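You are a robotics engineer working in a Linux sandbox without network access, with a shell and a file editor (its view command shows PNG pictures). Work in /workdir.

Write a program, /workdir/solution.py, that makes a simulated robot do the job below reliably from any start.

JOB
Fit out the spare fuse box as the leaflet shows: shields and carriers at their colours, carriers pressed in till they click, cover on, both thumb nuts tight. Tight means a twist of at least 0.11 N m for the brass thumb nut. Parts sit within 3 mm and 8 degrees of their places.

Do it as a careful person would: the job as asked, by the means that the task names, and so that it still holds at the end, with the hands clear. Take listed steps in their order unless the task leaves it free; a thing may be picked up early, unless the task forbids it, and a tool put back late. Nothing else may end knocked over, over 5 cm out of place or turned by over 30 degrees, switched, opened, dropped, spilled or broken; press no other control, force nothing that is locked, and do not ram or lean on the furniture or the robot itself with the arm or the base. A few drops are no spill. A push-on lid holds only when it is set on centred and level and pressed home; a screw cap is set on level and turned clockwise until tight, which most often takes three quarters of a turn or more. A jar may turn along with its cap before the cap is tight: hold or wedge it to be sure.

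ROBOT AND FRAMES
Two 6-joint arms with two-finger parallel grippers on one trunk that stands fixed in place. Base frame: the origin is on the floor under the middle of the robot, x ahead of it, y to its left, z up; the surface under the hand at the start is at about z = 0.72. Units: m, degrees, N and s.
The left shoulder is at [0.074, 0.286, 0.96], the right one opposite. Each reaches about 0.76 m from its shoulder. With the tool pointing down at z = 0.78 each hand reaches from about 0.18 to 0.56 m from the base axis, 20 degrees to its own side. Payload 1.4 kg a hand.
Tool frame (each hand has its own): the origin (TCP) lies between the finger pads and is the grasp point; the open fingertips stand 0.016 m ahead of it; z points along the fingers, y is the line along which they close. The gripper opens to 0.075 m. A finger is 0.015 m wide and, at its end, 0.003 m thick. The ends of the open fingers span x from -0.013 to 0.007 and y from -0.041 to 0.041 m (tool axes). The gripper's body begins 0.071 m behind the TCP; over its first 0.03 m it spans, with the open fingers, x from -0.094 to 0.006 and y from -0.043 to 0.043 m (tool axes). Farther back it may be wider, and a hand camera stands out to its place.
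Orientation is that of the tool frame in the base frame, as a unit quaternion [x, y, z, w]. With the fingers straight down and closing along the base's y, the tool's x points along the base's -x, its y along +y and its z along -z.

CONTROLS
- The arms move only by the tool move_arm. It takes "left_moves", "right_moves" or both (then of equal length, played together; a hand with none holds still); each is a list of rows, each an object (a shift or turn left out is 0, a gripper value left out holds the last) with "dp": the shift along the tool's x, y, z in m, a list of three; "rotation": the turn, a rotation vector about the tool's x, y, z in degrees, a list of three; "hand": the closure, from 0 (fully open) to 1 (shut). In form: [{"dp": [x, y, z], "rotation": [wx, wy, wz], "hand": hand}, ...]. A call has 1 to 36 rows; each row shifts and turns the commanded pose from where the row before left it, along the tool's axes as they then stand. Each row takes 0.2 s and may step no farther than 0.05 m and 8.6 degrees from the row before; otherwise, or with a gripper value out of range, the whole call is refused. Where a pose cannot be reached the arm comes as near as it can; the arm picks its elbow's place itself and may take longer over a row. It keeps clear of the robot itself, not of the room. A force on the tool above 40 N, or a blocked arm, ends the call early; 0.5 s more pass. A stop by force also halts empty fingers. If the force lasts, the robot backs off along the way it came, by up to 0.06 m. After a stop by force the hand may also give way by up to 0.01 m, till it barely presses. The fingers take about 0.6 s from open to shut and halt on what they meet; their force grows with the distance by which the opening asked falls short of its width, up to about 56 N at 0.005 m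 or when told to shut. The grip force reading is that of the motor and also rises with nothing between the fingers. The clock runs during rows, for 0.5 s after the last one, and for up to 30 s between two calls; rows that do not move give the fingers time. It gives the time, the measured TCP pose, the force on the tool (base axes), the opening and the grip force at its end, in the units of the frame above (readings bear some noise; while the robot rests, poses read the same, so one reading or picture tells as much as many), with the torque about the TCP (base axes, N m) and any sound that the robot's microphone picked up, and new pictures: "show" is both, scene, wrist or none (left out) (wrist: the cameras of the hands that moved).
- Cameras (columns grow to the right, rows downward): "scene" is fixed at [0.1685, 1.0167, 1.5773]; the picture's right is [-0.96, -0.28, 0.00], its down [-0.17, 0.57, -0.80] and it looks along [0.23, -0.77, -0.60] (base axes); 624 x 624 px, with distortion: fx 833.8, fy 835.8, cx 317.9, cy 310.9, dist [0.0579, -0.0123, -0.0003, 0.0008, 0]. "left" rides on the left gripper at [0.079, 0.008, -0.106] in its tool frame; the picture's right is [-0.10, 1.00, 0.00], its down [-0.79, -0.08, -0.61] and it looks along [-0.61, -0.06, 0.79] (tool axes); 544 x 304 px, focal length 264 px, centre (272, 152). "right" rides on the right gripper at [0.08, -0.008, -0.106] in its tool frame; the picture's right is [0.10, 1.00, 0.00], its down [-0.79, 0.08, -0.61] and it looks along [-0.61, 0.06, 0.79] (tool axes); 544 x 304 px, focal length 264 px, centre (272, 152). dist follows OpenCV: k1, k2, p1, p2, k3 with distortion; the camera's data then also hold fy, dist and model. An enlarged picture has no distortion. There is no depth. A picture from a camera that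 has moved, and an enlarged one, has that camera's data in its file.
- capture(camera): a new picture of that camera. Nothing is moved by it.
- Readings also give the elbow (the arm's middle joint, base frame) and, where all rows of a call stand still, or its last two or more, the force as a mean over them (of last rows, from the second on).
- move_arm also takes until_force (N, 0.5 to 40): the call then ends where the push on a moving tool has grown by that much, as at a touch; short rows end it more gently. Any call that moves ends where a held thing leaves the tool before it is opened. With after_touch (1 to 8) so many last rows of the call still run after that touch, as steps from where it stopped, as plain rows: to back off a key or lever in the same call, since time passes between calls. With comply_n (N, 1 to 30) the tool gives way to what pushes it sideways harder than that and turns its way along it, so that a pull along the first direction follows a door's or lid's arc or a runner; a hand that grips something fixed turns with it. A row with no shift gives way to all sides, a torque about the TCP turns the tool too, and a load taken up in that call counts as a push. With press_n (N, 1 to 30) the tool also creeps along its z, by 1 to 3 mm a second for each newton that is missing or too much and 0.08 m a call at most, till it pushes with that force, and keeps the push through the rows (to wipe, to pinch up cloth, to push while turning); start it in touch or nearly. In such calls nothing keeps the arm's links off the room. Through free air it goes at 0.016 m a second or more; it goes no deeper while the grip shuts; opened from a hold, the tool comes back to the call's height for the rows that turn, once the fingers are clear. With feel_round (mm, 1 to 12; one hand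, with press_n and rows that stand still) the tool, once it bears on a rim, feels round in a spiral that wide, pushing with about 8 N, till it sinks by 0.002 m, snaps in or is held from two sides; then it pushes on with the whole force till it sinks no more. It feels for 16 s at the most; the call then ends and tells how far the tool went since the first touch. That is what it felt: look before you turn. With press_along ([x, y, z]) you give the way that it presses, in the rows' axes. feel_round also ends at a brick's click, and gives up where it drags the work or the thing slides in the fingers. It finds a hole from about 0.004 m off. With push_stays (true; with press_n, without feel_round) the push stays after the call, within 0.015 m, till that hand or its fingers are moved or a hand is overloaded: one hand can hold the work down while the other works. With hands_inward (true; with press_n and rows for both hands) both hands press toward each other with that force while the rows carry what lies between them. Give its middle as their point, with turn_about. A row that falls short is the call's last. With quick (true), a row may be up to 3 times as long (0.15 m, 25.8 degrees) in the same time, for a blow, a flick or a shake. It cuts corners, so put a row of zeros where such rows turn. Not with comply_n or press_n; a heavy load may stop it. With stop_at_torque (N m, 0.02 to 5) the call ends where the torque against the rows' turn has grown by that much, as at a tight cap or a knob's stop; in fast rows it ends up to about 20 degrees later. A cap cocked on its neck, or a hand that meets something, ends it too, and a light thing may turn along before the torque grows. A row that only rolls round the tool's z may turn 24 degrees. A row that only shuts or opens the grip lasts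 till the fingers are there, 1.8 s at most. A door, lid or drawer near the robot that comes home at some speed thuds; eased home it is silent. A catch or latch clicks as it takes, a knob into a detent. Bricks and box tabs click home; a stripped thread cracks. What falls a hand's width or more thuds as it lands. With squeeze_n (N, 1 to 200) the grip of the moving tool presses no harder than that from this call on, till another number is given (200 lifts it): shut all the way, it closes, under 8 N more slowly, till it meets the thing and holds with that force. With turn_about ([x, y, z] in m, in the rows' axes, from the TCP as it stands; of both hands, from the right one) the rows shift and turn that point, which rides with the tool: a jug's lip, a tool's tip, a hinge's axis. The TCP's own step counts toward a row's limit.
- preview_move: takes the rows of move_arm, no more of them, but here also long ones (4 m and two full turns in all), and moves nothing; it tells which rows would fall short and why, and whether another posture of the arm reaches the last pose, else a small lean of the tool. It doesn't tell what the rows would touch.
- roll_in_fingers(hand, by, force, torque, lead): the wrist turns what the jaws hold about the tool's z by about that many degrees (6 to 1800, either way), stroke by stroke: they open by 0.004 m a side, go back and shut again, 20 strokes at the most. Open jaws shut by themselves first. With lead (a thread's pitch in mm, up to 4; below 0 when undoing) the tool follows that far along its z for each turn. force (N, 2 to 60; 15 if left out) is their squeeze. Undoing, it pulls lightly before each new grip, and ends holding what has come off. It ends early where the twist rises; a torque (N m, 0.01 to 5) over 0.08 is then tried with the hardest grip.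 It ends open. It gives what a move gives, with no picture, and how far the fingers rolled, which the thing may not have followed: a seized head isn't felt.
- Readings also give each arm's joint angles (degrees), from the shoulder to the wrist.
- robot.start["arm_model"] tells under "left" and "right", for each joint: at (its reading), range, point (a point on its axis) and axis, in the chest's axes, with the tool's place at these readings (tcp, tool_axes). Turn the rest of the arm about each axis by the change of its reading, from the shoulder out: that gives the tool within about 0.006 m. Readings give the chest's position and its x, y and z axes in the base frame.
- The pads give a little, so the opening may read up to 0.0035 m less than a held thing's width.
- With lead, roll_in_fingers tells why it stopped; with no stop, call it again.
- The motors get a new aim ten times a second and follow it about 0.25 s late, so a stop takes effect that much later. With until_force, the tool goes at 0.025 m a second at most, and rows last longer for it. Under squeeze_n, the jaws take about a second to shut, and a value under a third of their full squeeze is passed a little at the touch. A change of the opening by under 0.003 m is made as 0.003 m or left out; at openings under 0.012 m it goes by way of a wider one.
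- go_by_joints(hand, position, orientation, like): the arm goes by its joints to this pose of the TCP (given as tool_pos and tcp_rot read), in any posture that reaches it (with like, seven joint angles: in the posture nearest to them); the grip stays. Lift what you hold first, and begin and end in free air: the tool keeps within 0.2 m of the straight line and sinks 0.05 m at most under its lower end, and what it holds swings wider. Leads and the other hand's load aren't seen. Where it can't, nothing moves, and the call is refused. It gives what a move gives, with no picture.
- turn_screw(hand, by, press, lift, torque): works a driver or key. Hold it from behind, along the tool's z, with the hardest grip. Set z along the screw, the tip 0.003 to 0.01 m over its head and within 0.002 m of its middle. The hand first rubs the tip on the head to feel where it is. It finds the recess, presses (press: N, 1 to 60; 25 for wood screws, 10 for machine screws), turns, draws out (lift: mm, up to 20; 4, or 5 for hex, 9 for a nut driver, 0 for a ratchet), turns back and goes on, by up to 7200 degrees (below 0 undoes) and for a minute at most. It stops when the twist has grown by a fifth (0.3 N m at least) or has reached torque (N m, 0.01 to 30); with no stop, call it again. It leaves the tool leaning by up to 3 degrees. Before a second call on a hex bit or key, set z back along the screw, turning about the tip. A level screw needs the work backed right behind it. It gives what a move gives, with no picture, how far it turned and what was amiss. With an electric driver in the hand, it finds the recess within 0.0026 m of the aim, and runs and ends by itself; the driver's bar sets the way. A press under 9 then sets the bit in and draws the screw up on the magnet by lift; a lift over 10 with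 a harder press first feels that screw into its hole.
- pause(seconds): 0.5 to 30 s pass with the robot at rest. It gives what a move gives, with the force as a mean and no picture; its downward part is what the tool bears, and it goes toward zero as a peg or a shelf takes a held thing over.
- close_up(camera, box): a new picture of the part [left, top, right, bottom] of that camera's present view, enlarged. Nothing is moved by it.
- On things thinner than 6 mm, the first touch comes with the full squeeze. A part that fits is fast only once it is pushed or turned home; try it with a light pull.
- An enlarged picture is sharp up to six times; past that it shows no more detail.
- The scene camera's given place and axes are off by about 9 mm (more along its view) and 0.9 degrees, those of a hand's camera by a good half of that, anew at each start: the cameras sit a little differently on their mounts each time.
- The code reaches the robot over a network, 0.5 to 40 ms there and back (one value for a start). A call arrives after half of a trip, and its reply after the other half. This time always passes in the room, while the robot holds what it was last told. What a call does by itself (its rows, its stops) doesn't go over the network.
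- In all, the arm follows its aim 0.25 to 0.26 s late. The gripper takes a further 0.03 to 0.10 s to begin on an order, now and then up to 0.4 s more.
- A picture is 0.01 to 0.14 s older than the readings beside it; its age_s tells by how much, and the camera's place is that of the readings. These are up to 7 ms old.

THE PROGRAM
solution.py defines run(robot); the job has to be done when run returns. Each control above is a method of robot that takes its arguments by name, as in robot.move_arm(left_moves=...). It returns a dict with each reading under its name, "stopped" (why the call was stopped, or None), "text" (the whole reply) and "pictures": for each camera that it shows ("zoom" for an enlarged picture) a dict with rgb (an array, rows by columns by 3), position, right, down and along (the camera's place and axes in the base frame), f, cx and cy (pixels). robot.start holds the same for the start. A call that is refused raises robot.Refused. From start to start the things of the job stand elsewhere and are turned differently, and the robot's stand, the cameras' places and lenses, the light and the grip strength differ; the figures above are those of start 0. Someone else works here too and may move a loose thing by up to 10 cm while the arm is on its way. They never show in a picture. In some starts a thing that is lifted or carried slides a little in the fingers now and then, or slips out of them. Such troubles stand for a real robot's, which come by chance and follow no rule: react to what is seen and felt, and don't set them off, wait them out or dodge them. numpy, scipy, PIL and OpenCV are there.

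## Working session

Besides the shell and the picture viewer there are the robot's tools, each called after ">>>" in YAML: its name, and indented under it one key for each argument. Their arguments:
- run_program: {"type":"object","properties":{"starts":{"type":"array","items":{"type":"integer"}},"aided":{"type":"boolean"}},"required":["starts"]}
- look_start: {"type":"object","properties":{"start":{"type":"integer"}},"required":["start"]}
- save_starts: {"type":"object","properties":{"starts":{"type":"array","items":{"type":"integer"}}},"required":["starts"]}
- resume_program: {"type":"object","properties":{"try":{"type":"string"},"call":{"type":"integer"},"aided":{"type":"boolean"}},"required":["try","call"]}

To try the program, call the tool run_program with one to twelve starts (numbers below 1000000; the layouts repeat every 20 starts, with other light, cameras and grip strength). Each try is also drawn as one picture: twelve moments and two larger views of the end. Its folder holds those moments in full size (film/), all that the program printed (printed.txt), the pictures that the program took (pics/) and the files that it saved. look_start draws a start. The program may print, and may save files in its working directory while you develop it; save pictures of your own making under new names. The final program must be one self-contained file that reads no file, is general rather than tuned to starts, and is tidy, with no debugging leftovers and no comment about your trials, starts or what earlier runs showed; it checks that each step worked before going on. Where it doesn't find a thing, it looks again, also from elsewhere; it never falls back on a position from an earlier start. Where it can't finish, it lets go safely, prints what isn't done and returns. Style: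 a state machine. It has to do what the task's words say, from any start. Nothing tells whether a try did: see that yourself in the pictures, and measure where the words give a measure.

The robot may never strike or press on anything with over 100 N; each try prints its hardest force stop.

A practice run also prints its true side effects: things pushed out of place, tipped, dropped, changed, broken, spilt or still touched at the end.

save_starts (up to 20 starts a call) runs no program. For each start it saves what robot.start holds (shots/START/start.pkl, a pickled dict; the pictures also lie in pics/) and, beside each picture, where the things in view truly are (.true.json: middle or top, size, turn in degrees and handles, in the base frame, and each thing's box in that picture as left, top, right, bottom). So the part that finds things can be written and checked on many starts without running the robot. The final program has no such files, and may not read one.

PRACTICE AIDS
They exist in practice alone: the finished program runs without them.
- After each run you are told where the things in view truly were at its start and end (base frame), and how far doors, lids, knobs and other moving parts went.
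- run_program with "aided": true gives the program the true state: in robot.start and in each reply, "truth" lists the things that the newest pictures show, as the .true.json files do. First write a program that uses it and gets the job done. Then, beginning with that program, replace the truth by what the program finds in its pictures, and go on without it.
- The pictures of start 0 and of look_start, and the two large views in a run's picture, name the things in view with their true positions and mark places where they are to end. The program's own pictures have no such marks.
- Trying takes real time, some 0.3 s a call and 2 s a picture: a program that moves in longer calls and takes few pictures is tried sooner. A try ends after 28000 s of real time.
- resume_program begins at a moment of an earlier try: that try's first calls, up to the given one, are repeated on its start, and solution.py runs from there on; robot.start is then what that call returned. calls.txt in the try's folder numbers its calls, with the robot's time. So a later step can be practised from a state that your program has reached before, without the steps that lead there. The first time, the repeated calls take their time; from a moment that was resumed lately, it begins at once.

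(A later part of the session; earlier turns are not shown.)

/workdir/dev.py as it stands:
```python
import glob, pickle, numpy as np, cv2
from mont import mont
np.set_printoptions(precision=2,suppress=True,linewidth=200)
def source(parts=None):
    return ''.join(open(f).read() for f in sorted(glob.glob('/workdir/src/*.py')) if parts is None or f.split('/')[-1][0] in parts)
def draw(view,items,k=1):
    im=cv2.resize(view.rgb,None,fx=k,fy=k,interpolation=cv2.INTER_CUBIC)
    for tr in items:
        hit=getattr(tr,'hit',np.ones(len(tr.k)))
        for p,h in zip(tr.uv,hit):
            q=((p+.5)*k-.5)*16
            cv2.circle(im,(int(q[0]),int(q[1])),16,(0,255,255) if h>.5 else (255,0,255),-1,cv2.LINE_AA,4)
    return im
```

```bash
cd /workdir && cat src/h_world.py src/g_plan.py
```

```text
# ---------------------------------------------------------------- what is where

SIGHTS = (0.28, 0), (0.22, 30), (0.33, -30)        # distances and headings from which to look


def viewing_pose(arm, point, distance, yaw=0.0, lean=0.0):
    """A tool pose whose camera shows a point above the fingertips; it leans more if it must."""
    for more in range(0, 45, 5):
        R = hand_pose((0, 0, 0), yaw, lean + more)[:3, :3]
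        sight = arm.mount[:3, :3] @ unit(np.array([0, -0.25, 1]))
        T = pose(point - R @ (arm.mount[:3, 3] + distance * sight), R)
        T[2, 3] = max(T[2, 3], CLEAR + 0.04)
        if arm.room(T) > 6:
            return T
    return None


def alike(a, b):
    return (a.kind, a.colour) == (b.kind, b.colour)


class World:
    """The base, the racks and the parts, as the hand cameras last showed them."""

    def __init__(self):
        self.base, self.base_seen, self.racks, self.parts = None, True, [], []
        self.leads = []         # views of where a part was last known to be

    def solids(self, *without):
        """Everything known to be in the hands' way."""
        return ([s.moved(self.base) for s in (*BASE_SOLIDS, LEAFLET)]
                + [RACK.solid.moved(rack.T) for rack in self.racks]
                + [p.solid() for p in self.parts if p not in without])

    def hiders(self, arm, *without):
        """What may hide an edge from this arm's camera, in the camera's frame."""
        back = inv(arm.camera)
        if arm.held is not None:
            arm.held.T = arm.tool @ arm.in_hand
        return arm.hiders() + [p.solid(0.0003).moved(back) for p in self.parts + self.racks
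                               if p not in without and norm(p.middle - arm.tool[:3, 3]) < 0.2]

    def over_base(self, point):
        return BASE_SOLIDS[0].depth(apply(inv(self.base), point) * (1, 1, 0) - 0.01 * Z)[0] > 0

    def rack_at(self, point):
        return next((rack for rack in self.racks if rack.solid(0.02).depth(point)[0] > 0), None)

    def lose(self, part):
        self.parts.remove(part)
        self.leads = [(part.middle, *sight) for sight in SIGHTS]

    def parts_for(self, place):
        return [p for p in self.parts if alike(p, place)]

    def look_around(self, arm, view):
        """Enter the loose parts that the camera shows at rest, and their racks."""
        eye = arm.camera[:3, 3]
        for new in find_parts(view, arm.camera, arm.hiders()):
            same = [p for p in self.parts if norm(p.middle - new.middle) < (0.06 if p.kind is new.kind is COVER else 0.018)]
            drawn = LEAFLET.moved(self.base).hides(eye, eye + 1.5 * (new.middle - eye)[None])[0]
            if drawn or self.over_base(new.middle) or any(p.place or p.fallen or p is arm.held for p in same):
                continue
            if same and alike(same[0], new) and same[0].lying == new.lying:
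                same[0].T, same[0].score = new.T, max(new.score, same[0].score)
            elif not same or new.score > same[0].score - 0.05:
                self.parts = [p for p in self.parts if p not in same] + [new]
        self.find_racks(arm, view)

    def look_for(self, arm, view, sort, near):
        """Enter one part of a sort that may lie anyhow and on anything, if the camera shows it."""
        solids = [] if sort.kind is COVER else self.solids()
        solids += [p.solid(0.012) for p in self.parts_for(sort)]
        fit, merit = Hunt(view, arm.camera, sort, near, arm.hiders(), solids).best()
        part = Part(sort.kind, sort.colour, arm.camera @ fit.T, fit.score, fallen=True)
        P('   hunt', part, f'{merit:.2f} {fit.score:.2f}', fit.count, part.middle * 1000, part.T[2, :3])
        if merit > 0.4 and fit.score > 0.73 and on_table(part.middle) and self.see_again(arm, part, 5):
            self.parts.append(part)

    def find_racks(self, arm, view):
        """Enter the racks in which the carriers in this picture stand."""
        for part in self.parts:
            if part.kind is CARRIER and not (part.lying or self.over_base(part.middle) or self.rack_at(part.T[:3, 3])):
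                guesses = (inv(arm.camera) @ part.T @ shift(y=y) for y in (-0.07, 0, 0.07))
                fit = max((Fit([view], RACK.shape, T, spread(3, 1.5), self.hiders(arm), reach=4) for T in guesses),
                          key=lambda fit: fit.score * (fit.count > 80))
                P('   rack?', part, fit.score, fit.count)
                if fit.score > 0.6 and fit.count > 80:
                    self.racks.append(Part(RACK, 'black', arm.camera @ fit.T))

    def see_rack(self, arm, rack, views):
        """Measure a rack anew; by what pose it was off."""
        fit = Fit(views, RACK.shape, inv(arm.camera) @ rack.T, spread(4, 1), self.hiders(arm, rack), 3, 6)
        P('   rack', f'{fit.score:.2f}', fit.count, untwist(inv(rack.T) @ arm.camera @ fit.T) / spread(1, 1))
        if fit.score < 0.45:
            raise Setback('the rack is not clearly seen')
        before, rack.T = rack.T, arm.camera @ fit.T
        return rack.T @ inv(before)

    def survey(self, arm, point, distance=0.28, yaw=0.0, missing=None):
        T = viewing_pose(arm, np.array([*point[:2], TRAY]), distance, yaw)
        if T is not None:
            arm.travel(T)
            view = arm.look()
            if missing:
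                self.look_for(arm, view, missing, point)
            self.look_around(arm, view)

    def see_again(self, arm, part, search, enough=0.76):
        """Measure a resting part anew from where the hand is; False if it isn't there.

        It is looked for up to `search` mm aside. With a score of `enough` its marks may be hidden.
        """
        guess, hiders = inv(arm.camera) @ part.T, self.hiders(arm, part)
        view = arm.look() if part.kind is COVER else arm.look(apply(inv(arm.camera), part.middle))
        doubt = resting_doubt(part.kind, part.T)
        if part.fallen or self.over_base(part.middle) and part.kind is not NUT:
            doubt, hiders = spread(4, 5), hiders + [FRAME.moved(inv(arm.camera) @ self.base)]
        if search < 5:
            doubt[:3] = 1.5 * MM
        fit = Fit([view], part.kind.shape, guess, doubt, hiders, 3.5 if search > 4 else 2.5, search)
        P('   see', part, f'{fit.score:.2f}', untwist(inv(guess) @ fit.T) / spread(1, 1))
        seen = convincing(fit) or fit.score > enough and fit.count > 50
        if seen:
            part.T = arm.camera @ fit.T
        return seen

    def see_held(self, arm):
        """Measure how the held part sits in the fingers, where it may have slid; gives the picture."""
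        part, back = arm.held, inv(arm.mount)
        view = arm.look(None if part.kind is COVER else apply(back, (0, 0, 0.022)))
        across = np.abs(arm.in_hand[1, :3]) > 0.7
        doubt = np.r_[np.where(across, 0.7 * MM, 3 * MM), np.radians(np.where(across, 5, 1))]
        slides = [shift(x * MM, 0, z * MM) for z in (0, 3, -3, 6, 9) for x in (0, 4, -4)]
        pivots = [pose(FINGERTIP) @ turn(Y, angle) @ pose(-FINGERTIP) for angle in (15, -15, 30, -30)]
        fits = [Fit([view], part.kind.shape, back @ arm.in_hand, doubt, self.hiders(arm, part))]
        if fits[0].score < 0.77:
            fits += [Fit([view], part.kind.shape, back @ change @ arm.in_hand, doubt, arm.hiders())
                     for change in slides + pivots]
        fit = max(fits, key=lambda fit: fit.score + 0.03 * (fit in fits[:2]))
        P('   held', f'{fit.score:.2f}', untwist(inv(back @ arm.in_hand) @ fit.T) / spread(1, 1), fits.index(fit))
        if fit.score < 0.6 or fit.count < 25:
            raise Setback(f'the {part} is not seen in the fingers')
        arm.in_hand = arm.mount @ fit.T
        return view

    def base_guesses(self, arm, view, shape, hiders):
        guess = inv(arm.camera) @ self.base
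        yield Fit([view], shape, guess, spread(6, 0.3), hiders, reach=6, tags=('label', 'plate', 'shield')).T
        yield guess
        yield Fit([view], shape, guess, spread(8, 0.5), hiders, reach=5, search=15).T
        found = find_base(view, arm.camera, arm.hiders(), spread(15, 2))
        if found is not None:
            yield found.T

    def see_base(self, arm, views):
        """Measure the base anew, from pictures taken where the hand is; the first is the whole view."""
        fitted = [p for p in self.parts if p.place and p.place.done and p.kind in (SHIELD, COVER)]
        shape = base_shape(tuple(p.place.way for p in fitted if p.kind is SHIELD), COVER in [p.kind for p in fitted])
        hiders, fits = self.hiders(arm, *fitted), []
        for start in self.base_guesses(arm, views[0], shape, hiders):
            guess = inv(arm.camera) @ levelled(arm.camera @ start, PLATE)
            fits.append(Fit(views, shape, guess, spread(6, 1), hiders, reach=3, start=start))
            if fits[-1].score > 0.76:
                break
        fit = max(fits, key=lambda f: f.score)
        P('   base', f'{fit.score:.2f}', len(fits), fit.count, untwist(inv(self.base) @ arm.camera @ fit.T) / spread(1, 1))
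        self.base_seen = fit.score > 0.57
        if not self.base_seen:
            raise Setback('the base is not clearly seen')
        moved = arm.camera @ fit.T @ inv(self.base)
        for part in self.parts:
            if part is not arm.held and self.over_base(part.middle):
                part.T = moved @ part.T
        self.base = arm.camera @ fit.T

    def overlook_base(self, arm, yaw=0):
        """Measure the base from where the whole of it shows; gives the picture."""
        T = viewing_pose(arm, apply(self.base, (-0.02, 0, 0)), 0.25, yaw, 10)
        if T is not None:
            arm.travel(T)
        view = arm.look()
        self.see_base(arm, [view])
        return view

    def sits(self, arm, part, seat, view):
        """Whether a part shows in its seat: held to the seat's level it fits as well as left free."""
        guess = inv(arm.camera) @ self.base @ seat
        hiders = self.hiders(arm, part) + [FRAME.moved(guess)] * (part.kind is SHIELD)
        level = Fit([view], part.kind.shape, guess, np.r_[spread(2, 0)[:2], 1e-4, 0.003, 0.003, 0.03], hiders, 2.5)
        free = Fit([view], part.kind.shape, guess, spread(4, 5), hiders, 3.5, 4)
        P('  sits', part, f'{level.score:.2f} {free.score:.2f}', *(untwist(inv(guess) @ f.T) / spread(1, 1) for f in (level, free)))
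        slack = 0.08 if tilt_of(inv(guess) @ free.T) < 4 else 0.02
        play = 0.0018 if part.kind is SHIELD else 0.0027
        return level.score > max(0.6, free.score - slack) and norm((level.T - guess)[:3, 3]) < play

    def measure(self, arm, seat):
        """The held part's pose in the frame of a seat on the base, from new pictures."""
        near = self.see_held(arm)
        self.see_base(arm, [arm.look(), near])
        return inv(self.base @ seat) @ arm.tool @ arm.in_hand


def learn_hand(arm):
    for x, y, yaw in ((0.4, 0.36, 0), (0.42, 0.22, 20), (0.4, 0.42, -30), (0.36, 0.3, 50)):
        arm.move(hand_pose((x, arm.sign * y, 0.9), arm.sign * yaw, 10), pace=0.035)
        if arm.find_fingers():
            return
    raise Setback(f'the {arm.side} camera does not show its fingers well')


def learn_arm(arm, world):
    """Look at the base from several postures, to learn how far the readings are off."""
    views = ((0, 0.27, 0, 5), (0.05, 0.2, 0, 25), (-0.03, 0.22, -55, 5), (0.08, 0.22, -15, -5),
             (0.08, 0.22, 40, 15), (0, 0.2, -30, 30), (0.03, 0.3, 15, 15), (-0.05, 0.3, -10, 20))
    for along, distance, yaw, lean in views:
        middle = shift(0.45, 0.05, PLATE) if world.base is None else world.base
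        T = viewing_pose(arm, apply(middle, (-0.02, arm.sign * along, 0)), distance, arm.sign * yaw, lean)
        if T is None:
            continue
        arm.move(T, pace=0.035, rest=5)
        fit = find_base(arm.look(), arm.camera, arm.hiders(), spread(15, 4))
        if fit is not None:
            if world.base is None:
                world.base = levelled(arm.camera @ fit.T, PLATE)
            arm.calibrate(world.base, fit)
        if len(arm.sightings) >= 6:
            break
    if len(arm.sightings) < 3:
        raise Setback('the base is not to be seen')


# ---------------------------------------------------------------- choosing a grip

SPARE = 0.012           # the fingers come down this much wider than a part
LET_GO = 0.005          # and open by this much to leave it


def clearance(T, gap, solids):
    """The least distance from the hand at T to these bodies and to the trays' floor."""
    P = apply(T, hand_points(round(gap / MM)))
    near = (solid for solid in solids if solid.depth(T[:3, 3]) > -0.2)
    return min([P[:, 2].min() - TRAY + 0.002] + [-solid.depth(P).max() for solid in near])


class Grip:
    """A way to hold a box of a part: the tool's pose in the part's frame, and the width between the pads."""

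    def __init__(self, stance, box, yaw, lean, aside=0.0, depth=None):
        self.yaw, self.lean, self.aside = yaw, lean, aside
        stance = turn(Z, -yaw) @ stance
        box = apply(stance, box)
        lo, hi = box.min(0), box.max(0)
        bottom = lo[2] if depth is None else max(lo[2] + 0.004 + 0.003 * bool(aside), hi[2] - depth)
        hand = hand_pose((0, 0, 0), 0, lean)
        tips = apply(hand, (FINGERTIP, HEEL))
        middle = (lo + hi) / 2 - 0.6 * tips[0] - 0.4 * tips[1]
        hand[:3, 3] = middle[0] + aside, middle[1], bottom - tips[:, 2].min()
        self.T, (self.length, self.width, _), self.depth = inv(stance) @ hand, hi - lo, hi[2] - bottom
        self.shallow = depth is not None and depth < 0.012

    @property
    def cost(self):
        """Deep grips across the short way of a part, with a little lean, hold best."""
        return abs(self.lean - 10) / 25 + abs(self.width - 0.02) * 30 + abs(self.aside) * 200 + 2 * self.shallow


LEANS = (-30, -20, -10, 0, 10, 20, 28, 35)


def nut_grip(yaw, lean):
    grip = Grip(np.eye(4), NUT.handle, 0, lean)
    grip.yaw, grip.T = yaw, turn(Z, yaw) @ grip.T
    return grip


def fitting_grips(part):
    """The grips with which a standing part can be put in its place."""
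    if part.kind is NUT:
        return [nut_grip(yaw, lean) for yaw in range(0, 360, 30) for lean in LEANS]
    yaws = range(0, 360, 180 if part.kind is COVER else 90)
    return [Grip(np.eye(4), part.kind.handle, yaw, lean) for yaw in yaws for lean in LEANS]


def salvage_grips(part):
    """The grips with which a part can be lifted from wherever it lies."""
    stances = [S for S in STANCES if S[2, :3] @ part.T[2, :3] > 0.45]
    asides = {COVER: (0,), NUT: (0,)}.get(part.kind, (0, 0.006, -0.006, 0.014, -0.014))
    depths = (0.018,) if part.kind in (NUT, COVER) else (0.018, 0.008)
    choices = itertools.product(stances, part.kind.holds, range(0, 360, 90), (-38, *LEANS, 42), asides, depths)
    return [grip for grip in itertools.starmap(Grip, choices)
            if grip.width + SPARE < OPEN and abs(grip.aside) < grip.length / 3]


def strain(arm, T, gap, solids, steepest=44, brush=2):
    """How hard it is to work at a tool pose and above it; infinite where it can't be done.

    The hand may tilt by `steepest` degrees, and the soft arm may brush things by `brush` mm.
    """
    tilt = 180 - tilt_of(T)
    room = arm.room(T) if tilt < steepest else 0
    if room > 3.5:
        room = min(room, arm.room(shift(z=0.085) @ T) + 1)
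    free = clearance(T, gap, solids) / MM if room > 3.5 else -np.inf
    if free < -brush:
        return np.inf
    return (max(0, 14 - room) / 5 + max(0, 4 - free) / 2 + max(0, 1 - free) * 4
            + abs(heading_of(T)) / 200 + max(0, tilt - 44) / 6)


class Plan:
    """An arm, its grip on a part, and where and how it leaves the part."""

    def __init__(self, cost=np.inf, arm=None, part=None, grip=None, goal=None, side=0, spin=0):
        self.cost, self.arm, self.part, self.grip = cost, arm, part, grip
        self.goal, self.side, self.spin = goal, side, turn(Z, spin)


class Planner:
    """Finds the easiest way to take one part to a goal; `misses` are the grips that have failed on it."""

    def __init__(self, arms, part, grips, solids, misses=()):
        self.arms, self.part, self.solids, self.misses = arms, part, solids, misses
        self.grips, self.known = sorted(grips, key=lambda grip: grip.cost), {}

    def pick_cost(self, arm, grip):
        part = self.part
        if part is not arm.held and (arm, grip) not in self.known:
            solids = self.solids + [limb.moved(part.T) for limb in part.kind.limbs if part.lying]
            self.known[arm, grip] = (grip.cost + self.misses.count((arm.side, grip.yaw)) ** 2
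                                     + strain(arm, part.T @ grip.T, grip.width + SPARE, solids, brush=2 + 3 * part.fallen))
        return self.known.get((arm, grip), 0.0)

    def plan(self, goal, world, limit=np.inf):
        """The best plan to a goal; it has no arm if none costs less than the limit."""
        best, entries = Plan(limit), goal.entries(world)
        spins = range(0, 360, 30 if self.part.kind is NUT else 180)
        for grip, arm, side, spin in itertools.product(self.grips, self.arms, entries, spins):
            if grip.cost >= best.cost:
                continue
            cost = self.pick_cost(arm, grip) + goal.bother(grip, side)
            if cost < best.cost:
                cost += max(strain(arm, T @ turn(Z, spin) @ grip.T, grip.width + LET_GO, self.solids, goal.steepest)
                            for T in entries[side])
            if cost < best.cost:
                best = Plan(cost, arm, self.part, grip, goal, side, spin)
        return best
```

```bash
cd /workdir && cat src/i_skills.py
```

```text
# ---------------------------------------------------------------- handling

FREE_TWIST = 0.05       # N m, about what the joints' friction reads as
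TIGHT = 0.19            # N m over that friction, well above the 0.11 asked for


def way_out(T):
    """The steepest way up along which the pads of a hand at T slide off a part."""
    return unit(Z - T[2, 1] * T[:3, 1])


def take(arm, world, part, grip):
    """Come down on a part by sight and shut the fingers on it; False if it has moved."""
    planned = part.T
    arm.travel(shift(z=0.05) @ part.T @ grip.T)
    arm.grip(grip.width + SPARE)
    for tries in range(7):
        if not (world.see_again(arm, part, 4, 0.56) if tries else world.see_again(arm, part, 14)):
            world.lose(part)
            arm.rise(0.05 * (tries > 0))
            world.look_around(arm, arm.look())
            return False
        if np.abs(untwist(inv(planned) @ part.T) / spread(14, 12)).max() > 1:
            return False
        goal = part.T @ grip.T
        closing, out = goal[:3, 1], way_out(goal)
        along, across, up = np.array([np.cross(closing, out), closing, out]) @ (arm.tool - goal)[:3, 3] / MM
        P('   off', np.array([along, across, up]))
        fine = np.array([1.8 if part.kind is NUT else 3, 3.5, 0.15 * grip.depth / MM])
        if (np.abs([along, across, up]) < fine * (1 + np.array([0.12, 0.12, 0.3]) * tries)).all():
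            break
        above = up > grip.depth / MM and (up > 25 or max(abs(along), abs(across)) > 3.5)
        arm.move(pose(out * above * (grip.depth + 0.006)) @ goal, pace=0.012)
    else:
        raise Setback(f'the fingers do not get down to the {part}')
    arm.grip(0, 25 if part.kind is SHIELD else 45)
    P('   gap', arm.gap, grip.width, arm.reply[arm.side + '_grasp_force'])
    if abs(arm.gap - grip.width + 0.001) > 0.003:
        arm.grip(grip.width + SPARE)
        raise Setback(f'the fingers missed the {part}')
    arm.held, arm.in_hand, arm.clicked, arm.slipped = part, inv(arm.tool) @ part.T, False, False
    arm.in_hand[1, 3] = inv(grip.T)[1, 3]
    return True


def let_go(arm, spare=LET_GO):
    arm.held.T, arm.held = arm.tool @ arm.in_hand, None
    arm.grip(arm.gap + 0.001 + spare)
    back = pose(0.028 * way_out(arm.tool)) @ arm.tool
    if abs(arm.tool[2, 1]) > 0.3 and arm.room(back) > 1.5:
        arm.move(back, pace=0.006, free=False)
    arm.rise(0.04, pace=0.012, free=False)


class Place:
    """Where a part belongs on the base."""

    rack, steepest = None, 44

    def __init__(self, kind, colour, y, z, way=None):
        self.kind, self.colour, self.way, self.seat = kind, colour, way, shift(0, y * MM, z * MM)
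        self.on_stud, self.done, self.put_off = abs(y) == STUD, False, 0

    def __str__(self):
        return f'{self.colour} {self.kind.name}' + (f' in way {self.way + 1}' if self.way is not None else '')

    def where(self, world):
        return world.base @ self.seat

    def height(self, world, part):
        return (inv(self.where(world)) @ part.T)[2, 3]

    def bother(self, grip, side):
        """A nut is brought onto its stud well only if the camera sees it from above."""
        return self.on_stud * ((grip.lean - 5) / 10) ** 2

    def entries(self, world):
        """For each side that the part may tilt to, its poses on its way in."""
        S = self.where(world)
        if self.kind is SHIELD:
            return {side: [S @ tilted_shield(side, 0, 1)] for side in (1, -1)}
        if self.kind is CARRIER:
            return {side: [S @ tilted_carrier(side, 0, 4, 0), S] for side in (1, -1)}
        return {0: [S]}


class Rest:
    """Where a part is left for a while, in a rack or on a level face.

    It may be let go tilted about an axis of its own, as it then rights itself.
    """

    done = on_stud = False

    def __init__(self, kind, T, rack=None, axis=X):
        self.kind, self.T, self.rack, self.axis = kind, T, rack, axis
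        self.steepest = 44 if rack else 86

    def __str__(self):
        return 'rack' if self.rack else 'table'

    def where(self, world):
        return self.T

    def tipped(self, tilt):
        """The part's pose there when it is tilted onto one of its edges."""
        T, box = self.T @ turn(self.axis, tilt), self.kind.holds[0]
        return shift(z=apply(self.T, box)[:, 2].min() - apply(T, box)[:, 2].min()) @ T

    def bother(self, grip, tilt):
        return (tilt / 22) ** 2

    def entries(self, world):
        """The tilts that stay well short of the one at which the part would topple."""
        height = lambda tilt: apply(self.tipped(tilt), self.kind.balance)[2]
        return {tilt: [self.tipped(tilt)] for tilt in sorted(range(-40, 41, 10), key=abs)
                if height(1.4 * tilt) >= height(1.3 * tilt)}


def tilted_shield(side, inward, height):
    """A shield's pose over its seat, with its near corner low: so many mm inward and up."""
    corner = np.array([-24, side * 12, 0]) * MM
    return pose(corner + np.array([inward, -side * inward, height]) * MM,
                rot(Y, -4.5) @ rot(X, -side * 9)) @ pose(-corner)


def tilted_carrier(side, along, across, height):
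    """A carrier's pose over its seat, with its blades' low corners so many mm from the slots' middle."""
    return pose(np.array([along, side * across, height]) * MM,
                rot(X, -side * 12)) @ shift(0, -side * 0.00375, 0.018)


def set_shield(arm, world, place, side):
    """Put the shield's low corner into its pocket, slide it into the pocket's corner and let go."""
    corner, pushes = np.array([-24, side * 12, 0]) * MM, 0
    arm.travel(world.base @ place.seat @ tilted_shield(side, 3, 26) @ inv(arm.in_hand))
    for _ in range(12):
        E = world.measure(arm, place.seat)
        x, y, z = (apply(E, corner) - corner) * (1, -side, 1) / MM
        P('  corner', np.array([x, y, z]), np.degrees(rotvec(E[:3, :3])))
        S = world.base @ place.seat
        if z > 13 or z > 3 and min(x, y) < 0.7:
            pushes = 0
            arm.hover(S @ tilted_shield(side, 3, 9))
        elif z > 3:
            arm.lead(*[S @ tilted_shield(side, 3, height) for height in ((6, -1) if z > 6 else [1 - z])])
        elif max(x, y) > 0.4 and pushes < 3:
            pushes += 1
            arm.lead(S @ tilted_shield(side, -2 - pushes, min(-0.5, 0.3 - z)))
        else:
            return let_go(arm)
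    raise Setback(f'the {arm.held} does not go into its pocket')


def set_carrier(arm, world, place, side):
    """Sweep the blades' low corners into the shield's slots, then set the carrier upright."""
    way, step = 1, 'hover'
    arm.travel(world.base @ place.seat @ tilted_carrier(side, -4.5, 1, 20) @ inv(arm.in_hand))
    for _ in range(16):
        E = world.measure(arm, place.seat)
        x, y, z = apply(E, (0, side * 0.00375, -0.018)) * (way, side, 1) / MM
        P('  blade', step, np.array([x, y, z]), np.degrees(rotvec(E[:3, :3])))
        S = world.base @ place.seat
        tilted = lambda along, across, height: S @ tilted_carrier(side, way * along, across, height)
        if step == 'upright':
            if z < -3.5:
                return
            way, step = -way, 'hover'
            arm.rise(0.008, free=False)
        if step == 'hover':
            if z > 9 or not -9 < x < -1.5:
                arm.hover(tilted(-4.5, 1, 5))
            else:
                arm.lead(tilted(min(x, -4), 1, -2.5), tilted(5, 1, -3), pace=0.0015)
                step = 'sweep'
        elif x > 3.3 and z > -1.5:
            way = -way
            arm.lead(tilted(5, 1, -3), pace=0.0015)
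        else:
            arm.lead(tilted(0, 6.5, -5), S @ shift(z=0.009), S @ shift(z=0.006), pace=0.003)
            step = 'upright'
    raise Setback(f'the {arm.held} does not go into its shield')


def press_carrier(arm):
    """Press harder and harder till the carrier clicks, then ease off."""
    since = arm.q
    for newtons in (5, 9, 13, 17, 21, 25, 29, 32, 34, 34, 34):
        arm.push(newtons, arm.in_hand[:3, 3], since)
        P('  push', newtons, 'snap' * arm.clicked)
        if arm.clicked:
            break
    for share in (0.5, 0):
        arm.push(share * newtons, arm.in_hand[:3, 3], since)


def cover_pose(first, second):
    """The cover's pose with its holes so many mm off their places; the first is by the switch."""
    a, b = (np.add(off, (0, y, 41)) * MM for off, y in ((first, -STUD), (second, STUD)))
    y = unit(b - a)
    x = unit(np.cross(y, Z))
    return pose(a, np.c_[x, y, np.cross(x, y)]) @ shift(0, STUD * MM, -0.041)


def set_cover(arm, world):
    """Lower the cover round the studs, and dab one hole onto its stud and then the other.

    The cover hides the base, so it is the cover's sinking that tells when a stud is through.
    """
    def lead(first, second, pace=0.003):
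        arm.lead(world.base @ cover_pose(first, second), pace=pace)
        E = inv(world.base) @ arm.tool @ arm.in_hand
        holes = np.array([apply(E, (0, y * MM, 0.041)) / MM - (0, y, 41) for y in (-STUD, STUD)])
        P('  holes', np.array(first), np.array(second), *holes)
        return holes

    def dab(hole, asides, lead_hole):
        aim = np.zeros(2)
        for aside in asides:
            lead_hole((*aim + aside, 17))
            *landed, height = lead_hole((*aim + aside, 3))[hole]
            if height < 8:
                return
            lead_hole((*landed, 22))
            world.see_held(arm)
            aim = np.clip(aim - 0.4 * (landed - aside), -3, 3)
        raise Setback('the cover does not find a stud')

    arm.travel(world.base @ shift(z=0.062) @ inv(arm.in_hand))
    world.see_held(arm)
    arm.hover(world.base @ shift(z=0.055))
    for heights in ((40, 40), (24, 30)):
        if (lead(heights[0] * Z, heights[1] * Z, 0.005)[:, 2] - heights).max() > 6:
            raise Setback('the cover meets something on its way down')
    world.see_held(arm)
    spiral = [rot(Z, 137 * k)[:2, 0] * (1.5 + 0.15 * k) * (k > 1) for k in range(24)]
    dab(0, spiral, lambda off: lead(off, (*off[:2], 14 + off[2] / 2)))
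    across = [np.array([x, 0]) for x in (0, 0, 2, -2, 3.5, -3.5, 1, -1, 5, -5)]
    dab(1, across, lambda off: lead((0, 0, 1), (off[0], 0, off[2])))
    for x in (0, 2, -2):
        if lead((x, 0, -5), (x, 0, -5))[:, 2].max() < 2:
            break
    let_go(arm)


def set_down(arm, T):
    """Stand the held part on a level face, by leading it a little below its pose there."""
    arm.travel(shift(z=0.015) @ T @ inv(arm.in_hand))
    arm.hover(shift(z=0.008) @ T)
    arm.lead(shift(z=-0.005) @ T, pace=0.003)
    let_go(arm, 0.008)


def set_in_rack(arm, world, rest, tilt):
    """Sweep a carrier's blades across a rack's top till they drop into its slots, and let go."""
    corner = np.array([0, np.sign(-tilt) * 0.00375, -0.018])
    sunk = -apply(inv(rest.T) @ rest.tipped(tilt), corner)[2] / MM
    way, swept, presses = 1, False, 0

    def at(along, height):
        return rest.T @ shift(way * along * MM, 0, (sunk + height) * MM) @ inv(rest.T) @ rest.tipped(tilt)

    arm.travel(at(-3.5, 22) @ inv(arm.in_hand))
    for _ in range(16):
        near = world.see_held(arm)
        rest.T = world.see_rack(arm, rest.rack, [arm.look(), near]) @ rest.T
        x, _, z = apply(inv(rest.T) @ arm.tool @ arm.in_hand, corner) * (way, 1, 1) / MM
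        P('  rack', x, z, sunk)
        if z < 3 - sunk:
            return let_go(arm, 0.01)
        if z < -2.5 or swept and abs(x) < 1.2:
            presses += 1
            if presses > 3:
                break
            arm.lead(at(0, -sunk - 3), pace=0.003)
        elif swept or z > 9 or not 1 < abs(x) < 6:
            if swept:
                arm.rise(0.007, free=False)
            arm.hover(at(-3, 5))
            swept = False
        else:
            way, swept = -way if x > 0 else way, True
            arm.lead(at(-abs(x), -3), at(5, -4.5), pace=0.0015)
    raise Setback(f'the {arm.held} does not go into the rack')


def set_nut(arm, world, place):
    """Stand the nut on the stud's tip, again and again, till it sinks to the thread; start it there.

    The camera errs most along its line of sight. How much, the tip's known height shows.
    """
    def at(xy, height):
        return place.where(world) @ pose((np.r_[xy, height] + error) * MM)

    aim, aside, error, on_tip = np.zeros(2), np.zeros(2), np.zeros(3), [TIP - 1]
    arm.travel(at(aim, 21) @ inv(arm.in_hand))
    world.measure(arm, place.seat)
    sight = (inv(place.where(world)) @ arm.camera)[:3, 3]
    for hop in range(16):
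        arm.hover(at(aim + aside, 13.5 if hop else 16))
        arm.lead(at(aim + aside, 3))
        seen = world.measure(arm, place.seat)[:3, 3] / MM
        by_stud = seen - sight * (seen[:2] @ sight[:2]) / (sight[:2] @ sight[:2])
        centred = norm(by_stud[:2]) < 1.6 and abs(by_stud[2] - THREAD) < 1.8
        P('  nut', aim, aside, seen, by_stud, centred, np.median(on_tip))
        if centred:
            turn_nut(arm, world, heading_of(arm.tool) - 40, 20, [FREE_TWIST] * 5)
        else:
            on_tip.append(seen[2])
        if centred and seen[2] < np.median(on_tip) - 2 or arm.holds_fast():
            return let_go(arm, 0.012)
        error = sight / sight[2] * (np.median(on_tip) - TIP)
        miss = (seen - error)[:2]
        aim = np.clip(aim - 0.5 * (miss - aside), -3, 3)
        aside = rot(Z, 130 * hop)[:2, 0] * 1.3 * (norm(miss) < 1.3)
    raise Setback('the nut does not go onto its stud')


def strokes_for(arm, seat):
    """The grip with which a hand can be carried farthest round a stud, and its last and first heading."""
    choices = []
    for lean in (10, 15, 20, 25):
        grip = shift(z=-0.0005) @ nut_grip(0, lean).T
        room = {heading: arm.room(flat(*seat[:3, 3], heading) @ grip) for heading in range(-160, 161, 10)}
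        for good, run in itertools.groupby(room, lambda heading: room[heading] > 9):
            run = list(run)[-21:]
            choices.append((good * (run[-1] - run[0]), grip, run[0], run[-1]))
    return max(choices, key=lambda choice: choice[0])


def grip_on_stud(arm, world, nut, grip, heading):
    """Bring the open fingers round a nut on its stud by sight, and shut them."""
    world.see_base(arm, [arm.look()])
    seat = nut.place.where(world)
    if not (world.see_again(arm, nut, 4) or world.see_again(arm, nut, 9)):
        nut.T = seat @ shift(z=nut.place.height(world, nut))
    goal = pose((*nut.T[:2, 3], seat[2, 3]), seat[:3, :3] @ rot(Z, heading - yaw_of(seat))) @ grip
    if (arm.tool - goal)[2, 3] > 0.012:
        arm.move(shift(z=0.014) @ goal)
    for _ in range(3):
        P('   off', (inv(goal) @ arm.tool)[:3, 3] / MM, 'nut at', (inv(seat) @ nut.T)[:3, 3] / MM)
        if (np.abs(inv(goal) @ arm.tool)[:3, 3] < np.array([2.5, 2.5, 1.8]) * MM).all():
            break
        arm.move(goal)
    arm.grip(0, 40)
    if arm.gap < 0.016:
        world.lose(nut)
        raise Setback('the nut is not on its stud')
    arm.in_hand = inv(arm.tool) @ nut.T
    arm.in_hand[1, 3] = 0


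def turn_nut(arm, world, last, step, twists):
    """Turn the gripped nut clockwise in steps, to the heading `last`; True once it is tight.

    `twists` gathers the readings so far, most of which are only the joints' friction.
    """
    axis = pose((arm.tool @ arm.in_hand)[:3, 3], world.base[:3, :3])
    grip, heading = inv(axis) @ arm.tool, heading_of(arm.tool)
    while heading > last:
        heading = max(heading - (3 if twists[-1] > np.median(twists) + 0.08 else step), last)
        if arm.room(axis @ turn(Z, heading - heading_of(axis @ grip)) @ grip) < 4:
            break
        arm.swing(shift(z=-0.002) @ axis, grip, heading)
        twists.append(arm.twist)
        if min(twists[-2:]) > np.median(twists) + TIGHT:
            return True
    return False


def screw_down(arm, world, nut):
    """Screw a nut down its stud, stroke by stroke, till it bears the twist; the fingers end open."""
    sweep, grip, last, first = strokes_for(arm, nut.place.where(world))
    arm.travel(flat(*nut.place.where(world)[:3, 3] + 0.022 * Z, first) @ grip)
    arm.grip(0.032)
    twists = [FREE_TWIST] * 5
    for stroke in range(4000 // max(sweep, 60)):
        grip_on_stud(arm, world, nut, grip, first)
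        n = len(twists)
        tight = turn_nut(arm, world, last, sweep if nut.place.height(world, nut) > 0.003 else 25, twists)
        P('  stroke', stroke, first, last, np.array(twists[n:]))
        arm.grip(0.032)
        if tight:
            return arm.rise(0.04, pace=0.012, free=False)
        arm.swing(nut.place.where(world), grip, first)
    raise Setback('the nut does not get tight')
```

```bash
cd /workdir && cat src/j_job.py; cat devhooks.py; cat build.py; cat rs.sh; cat x_res.py
```

```text
# ---------------------------------------------------------------- the job

PATIENCE = 12           # setbacks in a row, after which the job is given up
TRAY_VIEWS = ((-0.09, 0.31), (0.07, 0.31), (0, 0.37), (0, 0.25), (-0.11, 0.37), (0.1, 0.37), (0.1, 0.25))
SWEEP = [(x, side * y, *sight) for sight in SIGHTS      # views all over the table, a part's own side first
         for side in (1, -1) for y in (0.31, 0.15, 0.42, 0) for x in (-0.09, 0.07)]


class Job:
    """The state machine: each state is a method that returns the next one."""

    def __init__(self, robot):
        self.arms = self.left, self.right = Arm(robot, 'left'), Arm(robot, 'right')
        self.world = World()
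        self.places = [Place(SHIELD, WAYS[way], way_y(way), 0, way) for way in (0, 1, 2, 5, 4, 3)]
        self.places += [Place(CARRIER, WAYS[way], way_y(way), 12, way) for way in (5, 4, 3, 2, 1, 0)]
        self.places += [Place(COVER, 'cream', 0, 0)]
        self.places += [Place(NUT, 'brass', side * STUD, 41) for side in (1, -1)]
        self.arm = self.part = self.place = self.plan = None
        self.goal, self.side, self.origins = None, 0, []        # where the part in hand goes, or may go back to
        self.setbacks = self.refits = self.searches = 0
        self.prepared, self.misses = False, []

    def run(self):
        state = self.prepare
        while state:
            try:
                P('#', state.__name__, max(a.reply['time'] for a in self.arms))
                state = state()
            except (Setback, self.left.robot.Refused) as trouble:
                print(f'{state.__name__}: {trouble}')
                P('!!', trouble)
                self.setbacks += 1
                state = self.recover if self.setbacks < PATIENCE + 4 else self.report

    def use(self, arm):
        """Make way for an arm."""
        if self.arm not in (None, arm):
            self.arm.park()
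        self.arm = arm
        return arm

    def prepare(self):
        for arm in self.arms:
            self.arm = arm
            arm.get_in_step()
            arm.park()
        self.arm = None
        for arm, kinds in ((self.right, (CARRIER, NUT)), (self.left, (SHIELD, COVER))):
            learn_hand(self.use(arm))
            learn_arm(arm, self.world)
            for k, (x, y) in enumerate(TRAY_VIEWS):
                if k < 2 or any(self.lacks(place) for place in self.places if place.kind in kinds):
                    self.world.survey(arm, self.beside_base(x, arm.sign * y))
        self.prepared = True
        return self.choose

    def beside_base(self, x, y):
        return self.world.base[:3, 3] + (x, y - 0.025, 0)

    def lacks(self, place):
        """Whether fewer parts of a place's sort are known than the box takes."""
        return len(self.world.parts_for(place)) < sum(alike(other, place) for other in self.places)

    def choose(self):
        """Pick the next place in the leaflet's order, a part for it, and an arm and a grip.

        A place for which no part can be had is put off till the others of its step are done.
        """
        world, due = self.world, [place for place in self.places if not place.done]
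        if not due or self.setbacks >= PATIENCE:
            return self.finish
        if not self.prepared:
            return self.prepare
        due = [place for place in due if place.kind is due[0].kind]
        place = self.place = min(due, key=lambda place: place.put_off)
        if self.lacks(place) and (world.leads or self.searches < len(SWEEP)):
            return self.search
        parts = [p for p in world.parts_for(place) if not (p.place and p.place.done)]
        if not parts:
            place.put_off, self.searches, self.setbacks = place.put_off + 1, 0, self.setbacks + 5
            raise Setback(f'no part is seen for the {place}')
        parts = [p for p in parts if world.over_base(p.middle)][:1] or parts
        if place.on_stud and parts[0].place is place:
            self.part, self.goal = parts[0], place
            return self.tighten
        plan = min((self.route(part) for part in parts), key=lambda plan: plan.cost)
        if plan.arm is None:
            place.put_off += 1
            for part in parts if place.put_off > 1 else ():
                world.lose(part)
            raise Setback(f'no arm can bring a part for the {place}')
        self.plan, self.part, self.goal, self.side = plan, plan.part, plan.goal, plan.side
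        P('==', self.part, '->', self.goal, self.plan.arm.side, round(self.plan.cost, 1), self.plan.grip.yaw, self.plan.grip.lean, self.plan.side)
        return self.pick

    def route(self, part):
        """The plan for a part's next move: to its place, or to a stop if that makes it easier."""
        world, best = self.world, Plan()
        if not part.lying:
            planner = Planner(self.arms, part, fitting_grips(part), world.solids(part), self.misses)
            best = planner.plan(self.place, world)
            if best.cost > 3.5:
                best = self.by_way_of(self.base_stops(part), planner, best)
        if best.cost > (12 if part.fallen else 30):
            planner = Planner(self.arms, part, salvage_grips(part), world.solids(part), self.misses)
            best = self.by_way_of(self.rack_stops(part) + self.table_stops(part), planner, best)
        return best

    def by_way_of(self, stops, planner, best):
        """The best of a plan and those to these stops, with what is then left to do counted in."""
        world, part = self.world, planner.part
        for stop in stops:
            left = Part(part.kind, part.colour, stop.where(world))
            extra = 3 if left.lying else 1
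            plan = planner.plan(stop, world, best.cost - extra - 4 * left.lying)
            if plan.arm is None:
                continue
            if left.lying and part.kind is CARRIER:
                onward = Planner(self.arms, left, salvage_grips(left), planner.solids)
                extra += min([30] + [onward.plan(rest, world, 30).cost for rest in self.rack_stops(part)])
            elif not (left.lying or stop.rack):
                extra += Planner(self.arms, left, fitting_grips(left), planner.solids).plan(self.place, world).cost / 2
            plan.cost += extra
            best = min(best, plan, key=lambda plan: plan.cost)
        return best

    def base_stops(self, part):
        """Where on the base a standing part may wait, to be taken on from there with a new grip."""
        if part.place or part.kind is COVER:
            return []
        if part.kind is NUT:
            return [Place(NUT, 'brass', y, 41) for y in (-70, 70)]
        return [p for p in self.places if p.kind is part.kind and not p.done and p is not self.place]

    def vacant(self, rests, part):
        others = [p.T for p in self.world.parts if p is not part]
        return [rest for rest in rests if all(norm((T - rest.T)[:2, 3]) > 0.05 for T in others)]

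    def rack_stops(self, part):
        return self.vacant([Rest(CARRIER, rack.T @ shift(y=y * MM), rack)
                            for rack in self.world.racks for y in (0, 70, -70) if part.kind is CARRIER], part)

    def table_stops(self, part):
        """Free spots in front of the base, or in its tray for the cover.

        A carrier is laid on its side there, and so is a cover that lies on its back.
        """
        kind, base = part.kind, self.world.base
        if kind is COVER:
            stance, axes = turn(Y, 90 * (part.T[2, 2] < -0.7)), [Y]
            spots = [flat(*self.beside_base(0, 0.31)[:2], TRAY, yaw) for yaw in range(0, 360, 30)]
        else:
            stance, axes = (ON_SIDE, [X, Z]) if kind is CARRIER else (np.eye(4), [X, Y])
            spots = [base @ flat(-0.115, y * MM, TABLE - PLATE, yaw) for y in (-50, 40) for yaw in (-90, -45, -135, 0, 180)]
        stance = shift(z=np.abs(stance[2, :3]) @ kind.size / 2) @ stance @ pose(-kind.middle)
        return self.vacant([Rest(kind, spot @ stance, axis=axis) for axis in axes for spot in spots], part)

    def search(self):
        """Look for a missing part: round where it was lost, then all over."""
        if self.world.leads:
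            point, *sight = self.world.leads.pop(0)
        else:
            x, y, *sight = SWEEP[self.searches]
            point = self.beside_base(x, y if self.place.kind in (SHIELD, COVER) else -y)
            self.searches += 1
        arm = self.arm if abs(point[1]) < 0.1 else self.left if point[1] > 0 else self.right
        self.world.survey(self.use(arm), point, *sight, self.place)
        return self.choose

    def pick(self):
        arm, world, part, plan = self.use(self.plan.arm), self.world, self.part, self.plan
        if part.kind is COVER and plan.goal is self.place:
            in_the_way = part.fallen and norm((part.middle - world.base[:3, 3])[:2]) < 0.2
            arm.travel(world.base @ shift(z=0.09 if in_the_way else 0.02) @ plan.spin @ plan.grip.T)
            world.see_base(arm, [arm.look()])
        self.misses.append((arm.side, plan.grip.yaw))
        if not take(arm, world, part, plan.grip):
            self.setbacks += 0.5
            return self.choose
        self.origins = [part.place] if part.place else self.rack_stops(part) or [Rest(part.kind, part.T)] * (not part.fallen)
        part.place, part.fallen = None, False
        self.refits, self.searches, self.misses, world.leads = 0, 0, [], []
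        arm.in_hand = arm.in_hand @ inv(plan.spin)
        arm.rise(0.035, pace=0.008, free=False)
        world.see_held(arm)
        return self.fit

    def fit(self):
        """Bring the held part to its goal and leave it there."""
        arm, world, goal = self.arm, self.world, self.goal
        if goal.rack:
            set_in_rack(arm, world, goal, self.side)
        elif isinstance(goal, Rest):
            set_down(arm, goal.tipped(self.side))
        elif goal.kind is SHIELD:
            set_shield(arm, world, goal, self.side)
        elif goal.kind is CARRIER:
            set_carrier(arm, world, goal, self.side)
            if goal is self.place:
                press_carrier(arm)
                if not arm.clicked and world.measure(arm, goal.seat)[2, 3] > 0.003:
                    raise Setback(f'the {goal} does not click')
            let_go(arm)
        elif goal.kind is COVER:
            set_cover(arm, world)
        elif goal.on_stud:
            set_nut(arm, world, goal)
            self.part.place = goal
            return self.tighten
        else:
            arm.travel(goal.where(world) @ shift(z=0.02) @ inv(arm.in_hand))
            world.measure(arm, goal.seat)
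            set_down(arm, goal.where(world))
        return self.check

    def tighten(self):
        seat = self.goal.where(self.world)
        arm = max(self.arms, key=lambda arm: strokes_for(arm, seat)[0] + 30 * (arm is self.arm))
        screw_down(self.use(arm), self.world, self.part)
        return self.check

    def check(self):
        """Look whether the part sits where it should."""
        arm, world, part, goal = self.arm, self.world, self.part, self.goal
        if isinstance(goal, Rest):
            world.lose(part)
            world.survey(arm, part.middle, 0.22)
            return self.choose
        part.place = goal
        if part.kind is COVER:
            view = world.overlook_base(arm)
        else:
            view = arm.look(apply(inv(arm.camera), part.middle))
            world.see_base(arm, [arm.look(), view])
        if part.kind is NUT:
            seated = world.see_again(arm, part, 4) and goal.height(world, part) < 0.004
        else:
            seated = world.sits(arm, part, goal.seat, view) or part.kind is CARRIER
        if seated and goal is self.place:
            part.T, goal.done, self.setbacks = goal.where(world), True, 0
        elif not (world.see_again(arm, part, 4) or world.see_again(arm, part, 10)):
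            world.lose(part)
            raise Setback(f'the {part} is not where it was left')
        elif goal is self.place:
            raise Setback(f'the {goal} does not sit well')
        return self.choose

    def recover(self):
        """Get the hand clear, and go on with the part if it is still held."""
        arm, world, part = self.arm, self.world, self.arm.held
        if part and self.goal.on_stud and arm.gap > 0.008 and arm.holds_fast():
            part.T, part.place = arm.tool @ arm.in_hand, self.goal
        if part is None or arm.clicked or part.place:
            arm.held = None
            arm.grip(min(arm.gap + 0.008, OPEN))
        else:
            arm.grip(0)
        arm.rise(0.035, pace=0.012, free=False)
        if not arm.in_step:
            arm.get_in_step()
        if not world.base_seen:
            world.overlook_base(arm, (20, 0, -20)[int(self.setbacks) % 3])
        if part is None or part.place:
            return self.choose
        if arm.clicked:
            return self.check
        if arm.gap > 0.008 or self.plan.grip.width < 0.008 and not arm.slipped:
            return self.replan
        print(f'the {part} has slipped out of the fingers')
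        part.T, arm.held = arm.tool @ arm.in_hand, None
        world.lose(part)
        arm.grip(OPEN)
        return self.choose

    def replan(self):
        """Try the goal again with the part as it is now held; failing that, put the part down."""
        arm, world, grip = self.arm, self.world, self.plan.grip
        self.refits += 1
        goals = [self.goal] * (self.refits % 3 > 0 and self.setbacks < PATIENCE) + self.origins * (self.refits < 6)
        goals += self.table_stops(self.part)
        grip.T = inv(arm.in_hand)
        planner = Planner([arm], self.part, [grip], world.solids(self.part))
        for goal in goals:
            plan = planner.plan(goal, world)
            if plan.arm:
                self.goal, self.side, arm.in_hand = goal, plan.side, arm.in_hand @ inv(plan.spin)
                P('==', self.part, '-->', goal, plan.cost)
                break
        return self.fit

    def finish(self):
        self.arm.park()
        return self.report

    def report(self):
        for place in self.places:
            if not place.done:
                print(f'not done: the {place}')


def run(robot):
    Job(robot).run()


import pickle as _pk, time as _time
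np.set_printoptions(precision=2, suppress=True, linewidth=220)
_out = open('log.txt', 'w'); _LOG = []
def P(*a): print(*a, file=_out, flush=True)
_look = Arm.look
def _look2(self, around=None, zoom=2):
    v = _look(self, around, zoom); v.n = len(_LOG)
    _LOG.append(dict(side=self.side, pic=dict(rgb=v.rgb, f=v.f, cx=v.cx + .5, cy=v.cy + .5), camera=self.camera, mount=self.mount, gap=self.gap, q=self.q, zoom=around is not None, truth=self.reply.get('truth')))
    return v
Arm.look = _look2
_cal = Arm.calibrate
def _cal2(self, base, fit):
    e = untwist(inv(base) @ self.camera @ fit.T) / spread(1, 1); _cal(self, base, fit)
    if len(self.sightings) < 8 or np.abs(e[:3]).max() > 3: P(' cal', self.side[0], f'{fit.score:.2f}', 'innov', e, 'off', self.offsets, self.stand[:2] * 1000)
Arm.calibrate = _cal2
_MOV = []
_led = Arm.led
def _led2(self, path): self._p = np.array(path)[1:]; return _led(self, path)
Arm.led = _led2
_move = Arm.move
def _move2(self, *g, **k):
    q0, a0 = self.q.copy(), self.aim.copy(); _move(self, *g, **k)
    _MOV.append(dict(side=self.side, q0=q0, a0=a0, path=self._p, aim=self.aim.copy(), q=self.q.copy(), k=k, J=self.forward(self.q)[1]))
Arm.move = _move2
def _dump(): _pk.dump(_LOG, open('log.pkl', 'wb')); _pk.dump(_MOV, open('mov.pkl', 'wb'))

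class _Proxy:
    def __init__(self, robot, n): self._r, self.n, self.start, self.Refused = robot, n, robot.start, robot.Refused
    def __getattr__(self, k):
        f = getattr(self._r, k)
        def g(**kw):
            self.n += 1; return f(**kw)
        return g
def _pickler(f, robot):
    class K(_pk.Pickler):
        def persistent_id(self, o):
            if o is robot: return 'robot'
            if isinstance(o, Kind): return o.name.upper()
            if isinstance(o, type) and globals().get(o.__name__) is o: return o.__name__
    return K(f)
def _save(job):
    r = job.left.robot
    for a in job.arms: a.wide.blurs = {}
    job.__dict__.pop('prepare', None)
    with open(f'st{r.n}.pkl', 'wb') as f: _pickler(f, r).dump(job)
    P('@ call', r.n)
_choose = Job.choose
def choose(self): _save(self); return _choose(self)
Job.choose = choose
_RESUME = None
def run(robot):
    if _RESUME:
        r = _Proxy(robot, _RESUME[1])
        class U(_pk.Unpickler):
            def persistent_load(self, k): return r if k == 'robot' else globals()[k]
        job = U(open('/workdir/runs/%s/st%d.pkl' % _RESUME, 'rb')).load()
        job.prepare = job.choose
    else:
        job = Job(_Proxy(robot, 0))
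    try: _prep(job); job.run()
    finally: _dump()
def _prep(job): pass
import sys
from dev import source
s=source()
for f in sys.argv[1:]: s+='\n\n'+open(f).read()
compile(s,'solution.py','exec'); open('/workdir/solution.py','w').write(s)
#!/bin/bash
# rs.sh RUN CALL [extra files]: build for resuming
echo "_RESUME=('$1',$2)" > xr.py; r=$1; shift; shift; python3 build.py devhooks.py xr.py "$@"

def _prep(job):
    w = job.world
    for p in w.parts + w.racks: p.fallen = getattr(p, 'fallen', False)
    for p in job.places: p.put_off = getattr(p, 'put_off', 0)
    for a in job.arms: a.slipped = False
    if not hasattr(w, 'leads'):
        w.leads = [(w.lost.middle, *s) for s in SIGHTS] if getattr(w, 'lost', None) else []
        job.searches = 0
    first = next(p for p in job.places if not p.done)
    _ch = Job.choose
    def choose(self):
        return self.finish if first.done else _ch(self)
    Job.choose = choose
    job.prepare = job.choose
```

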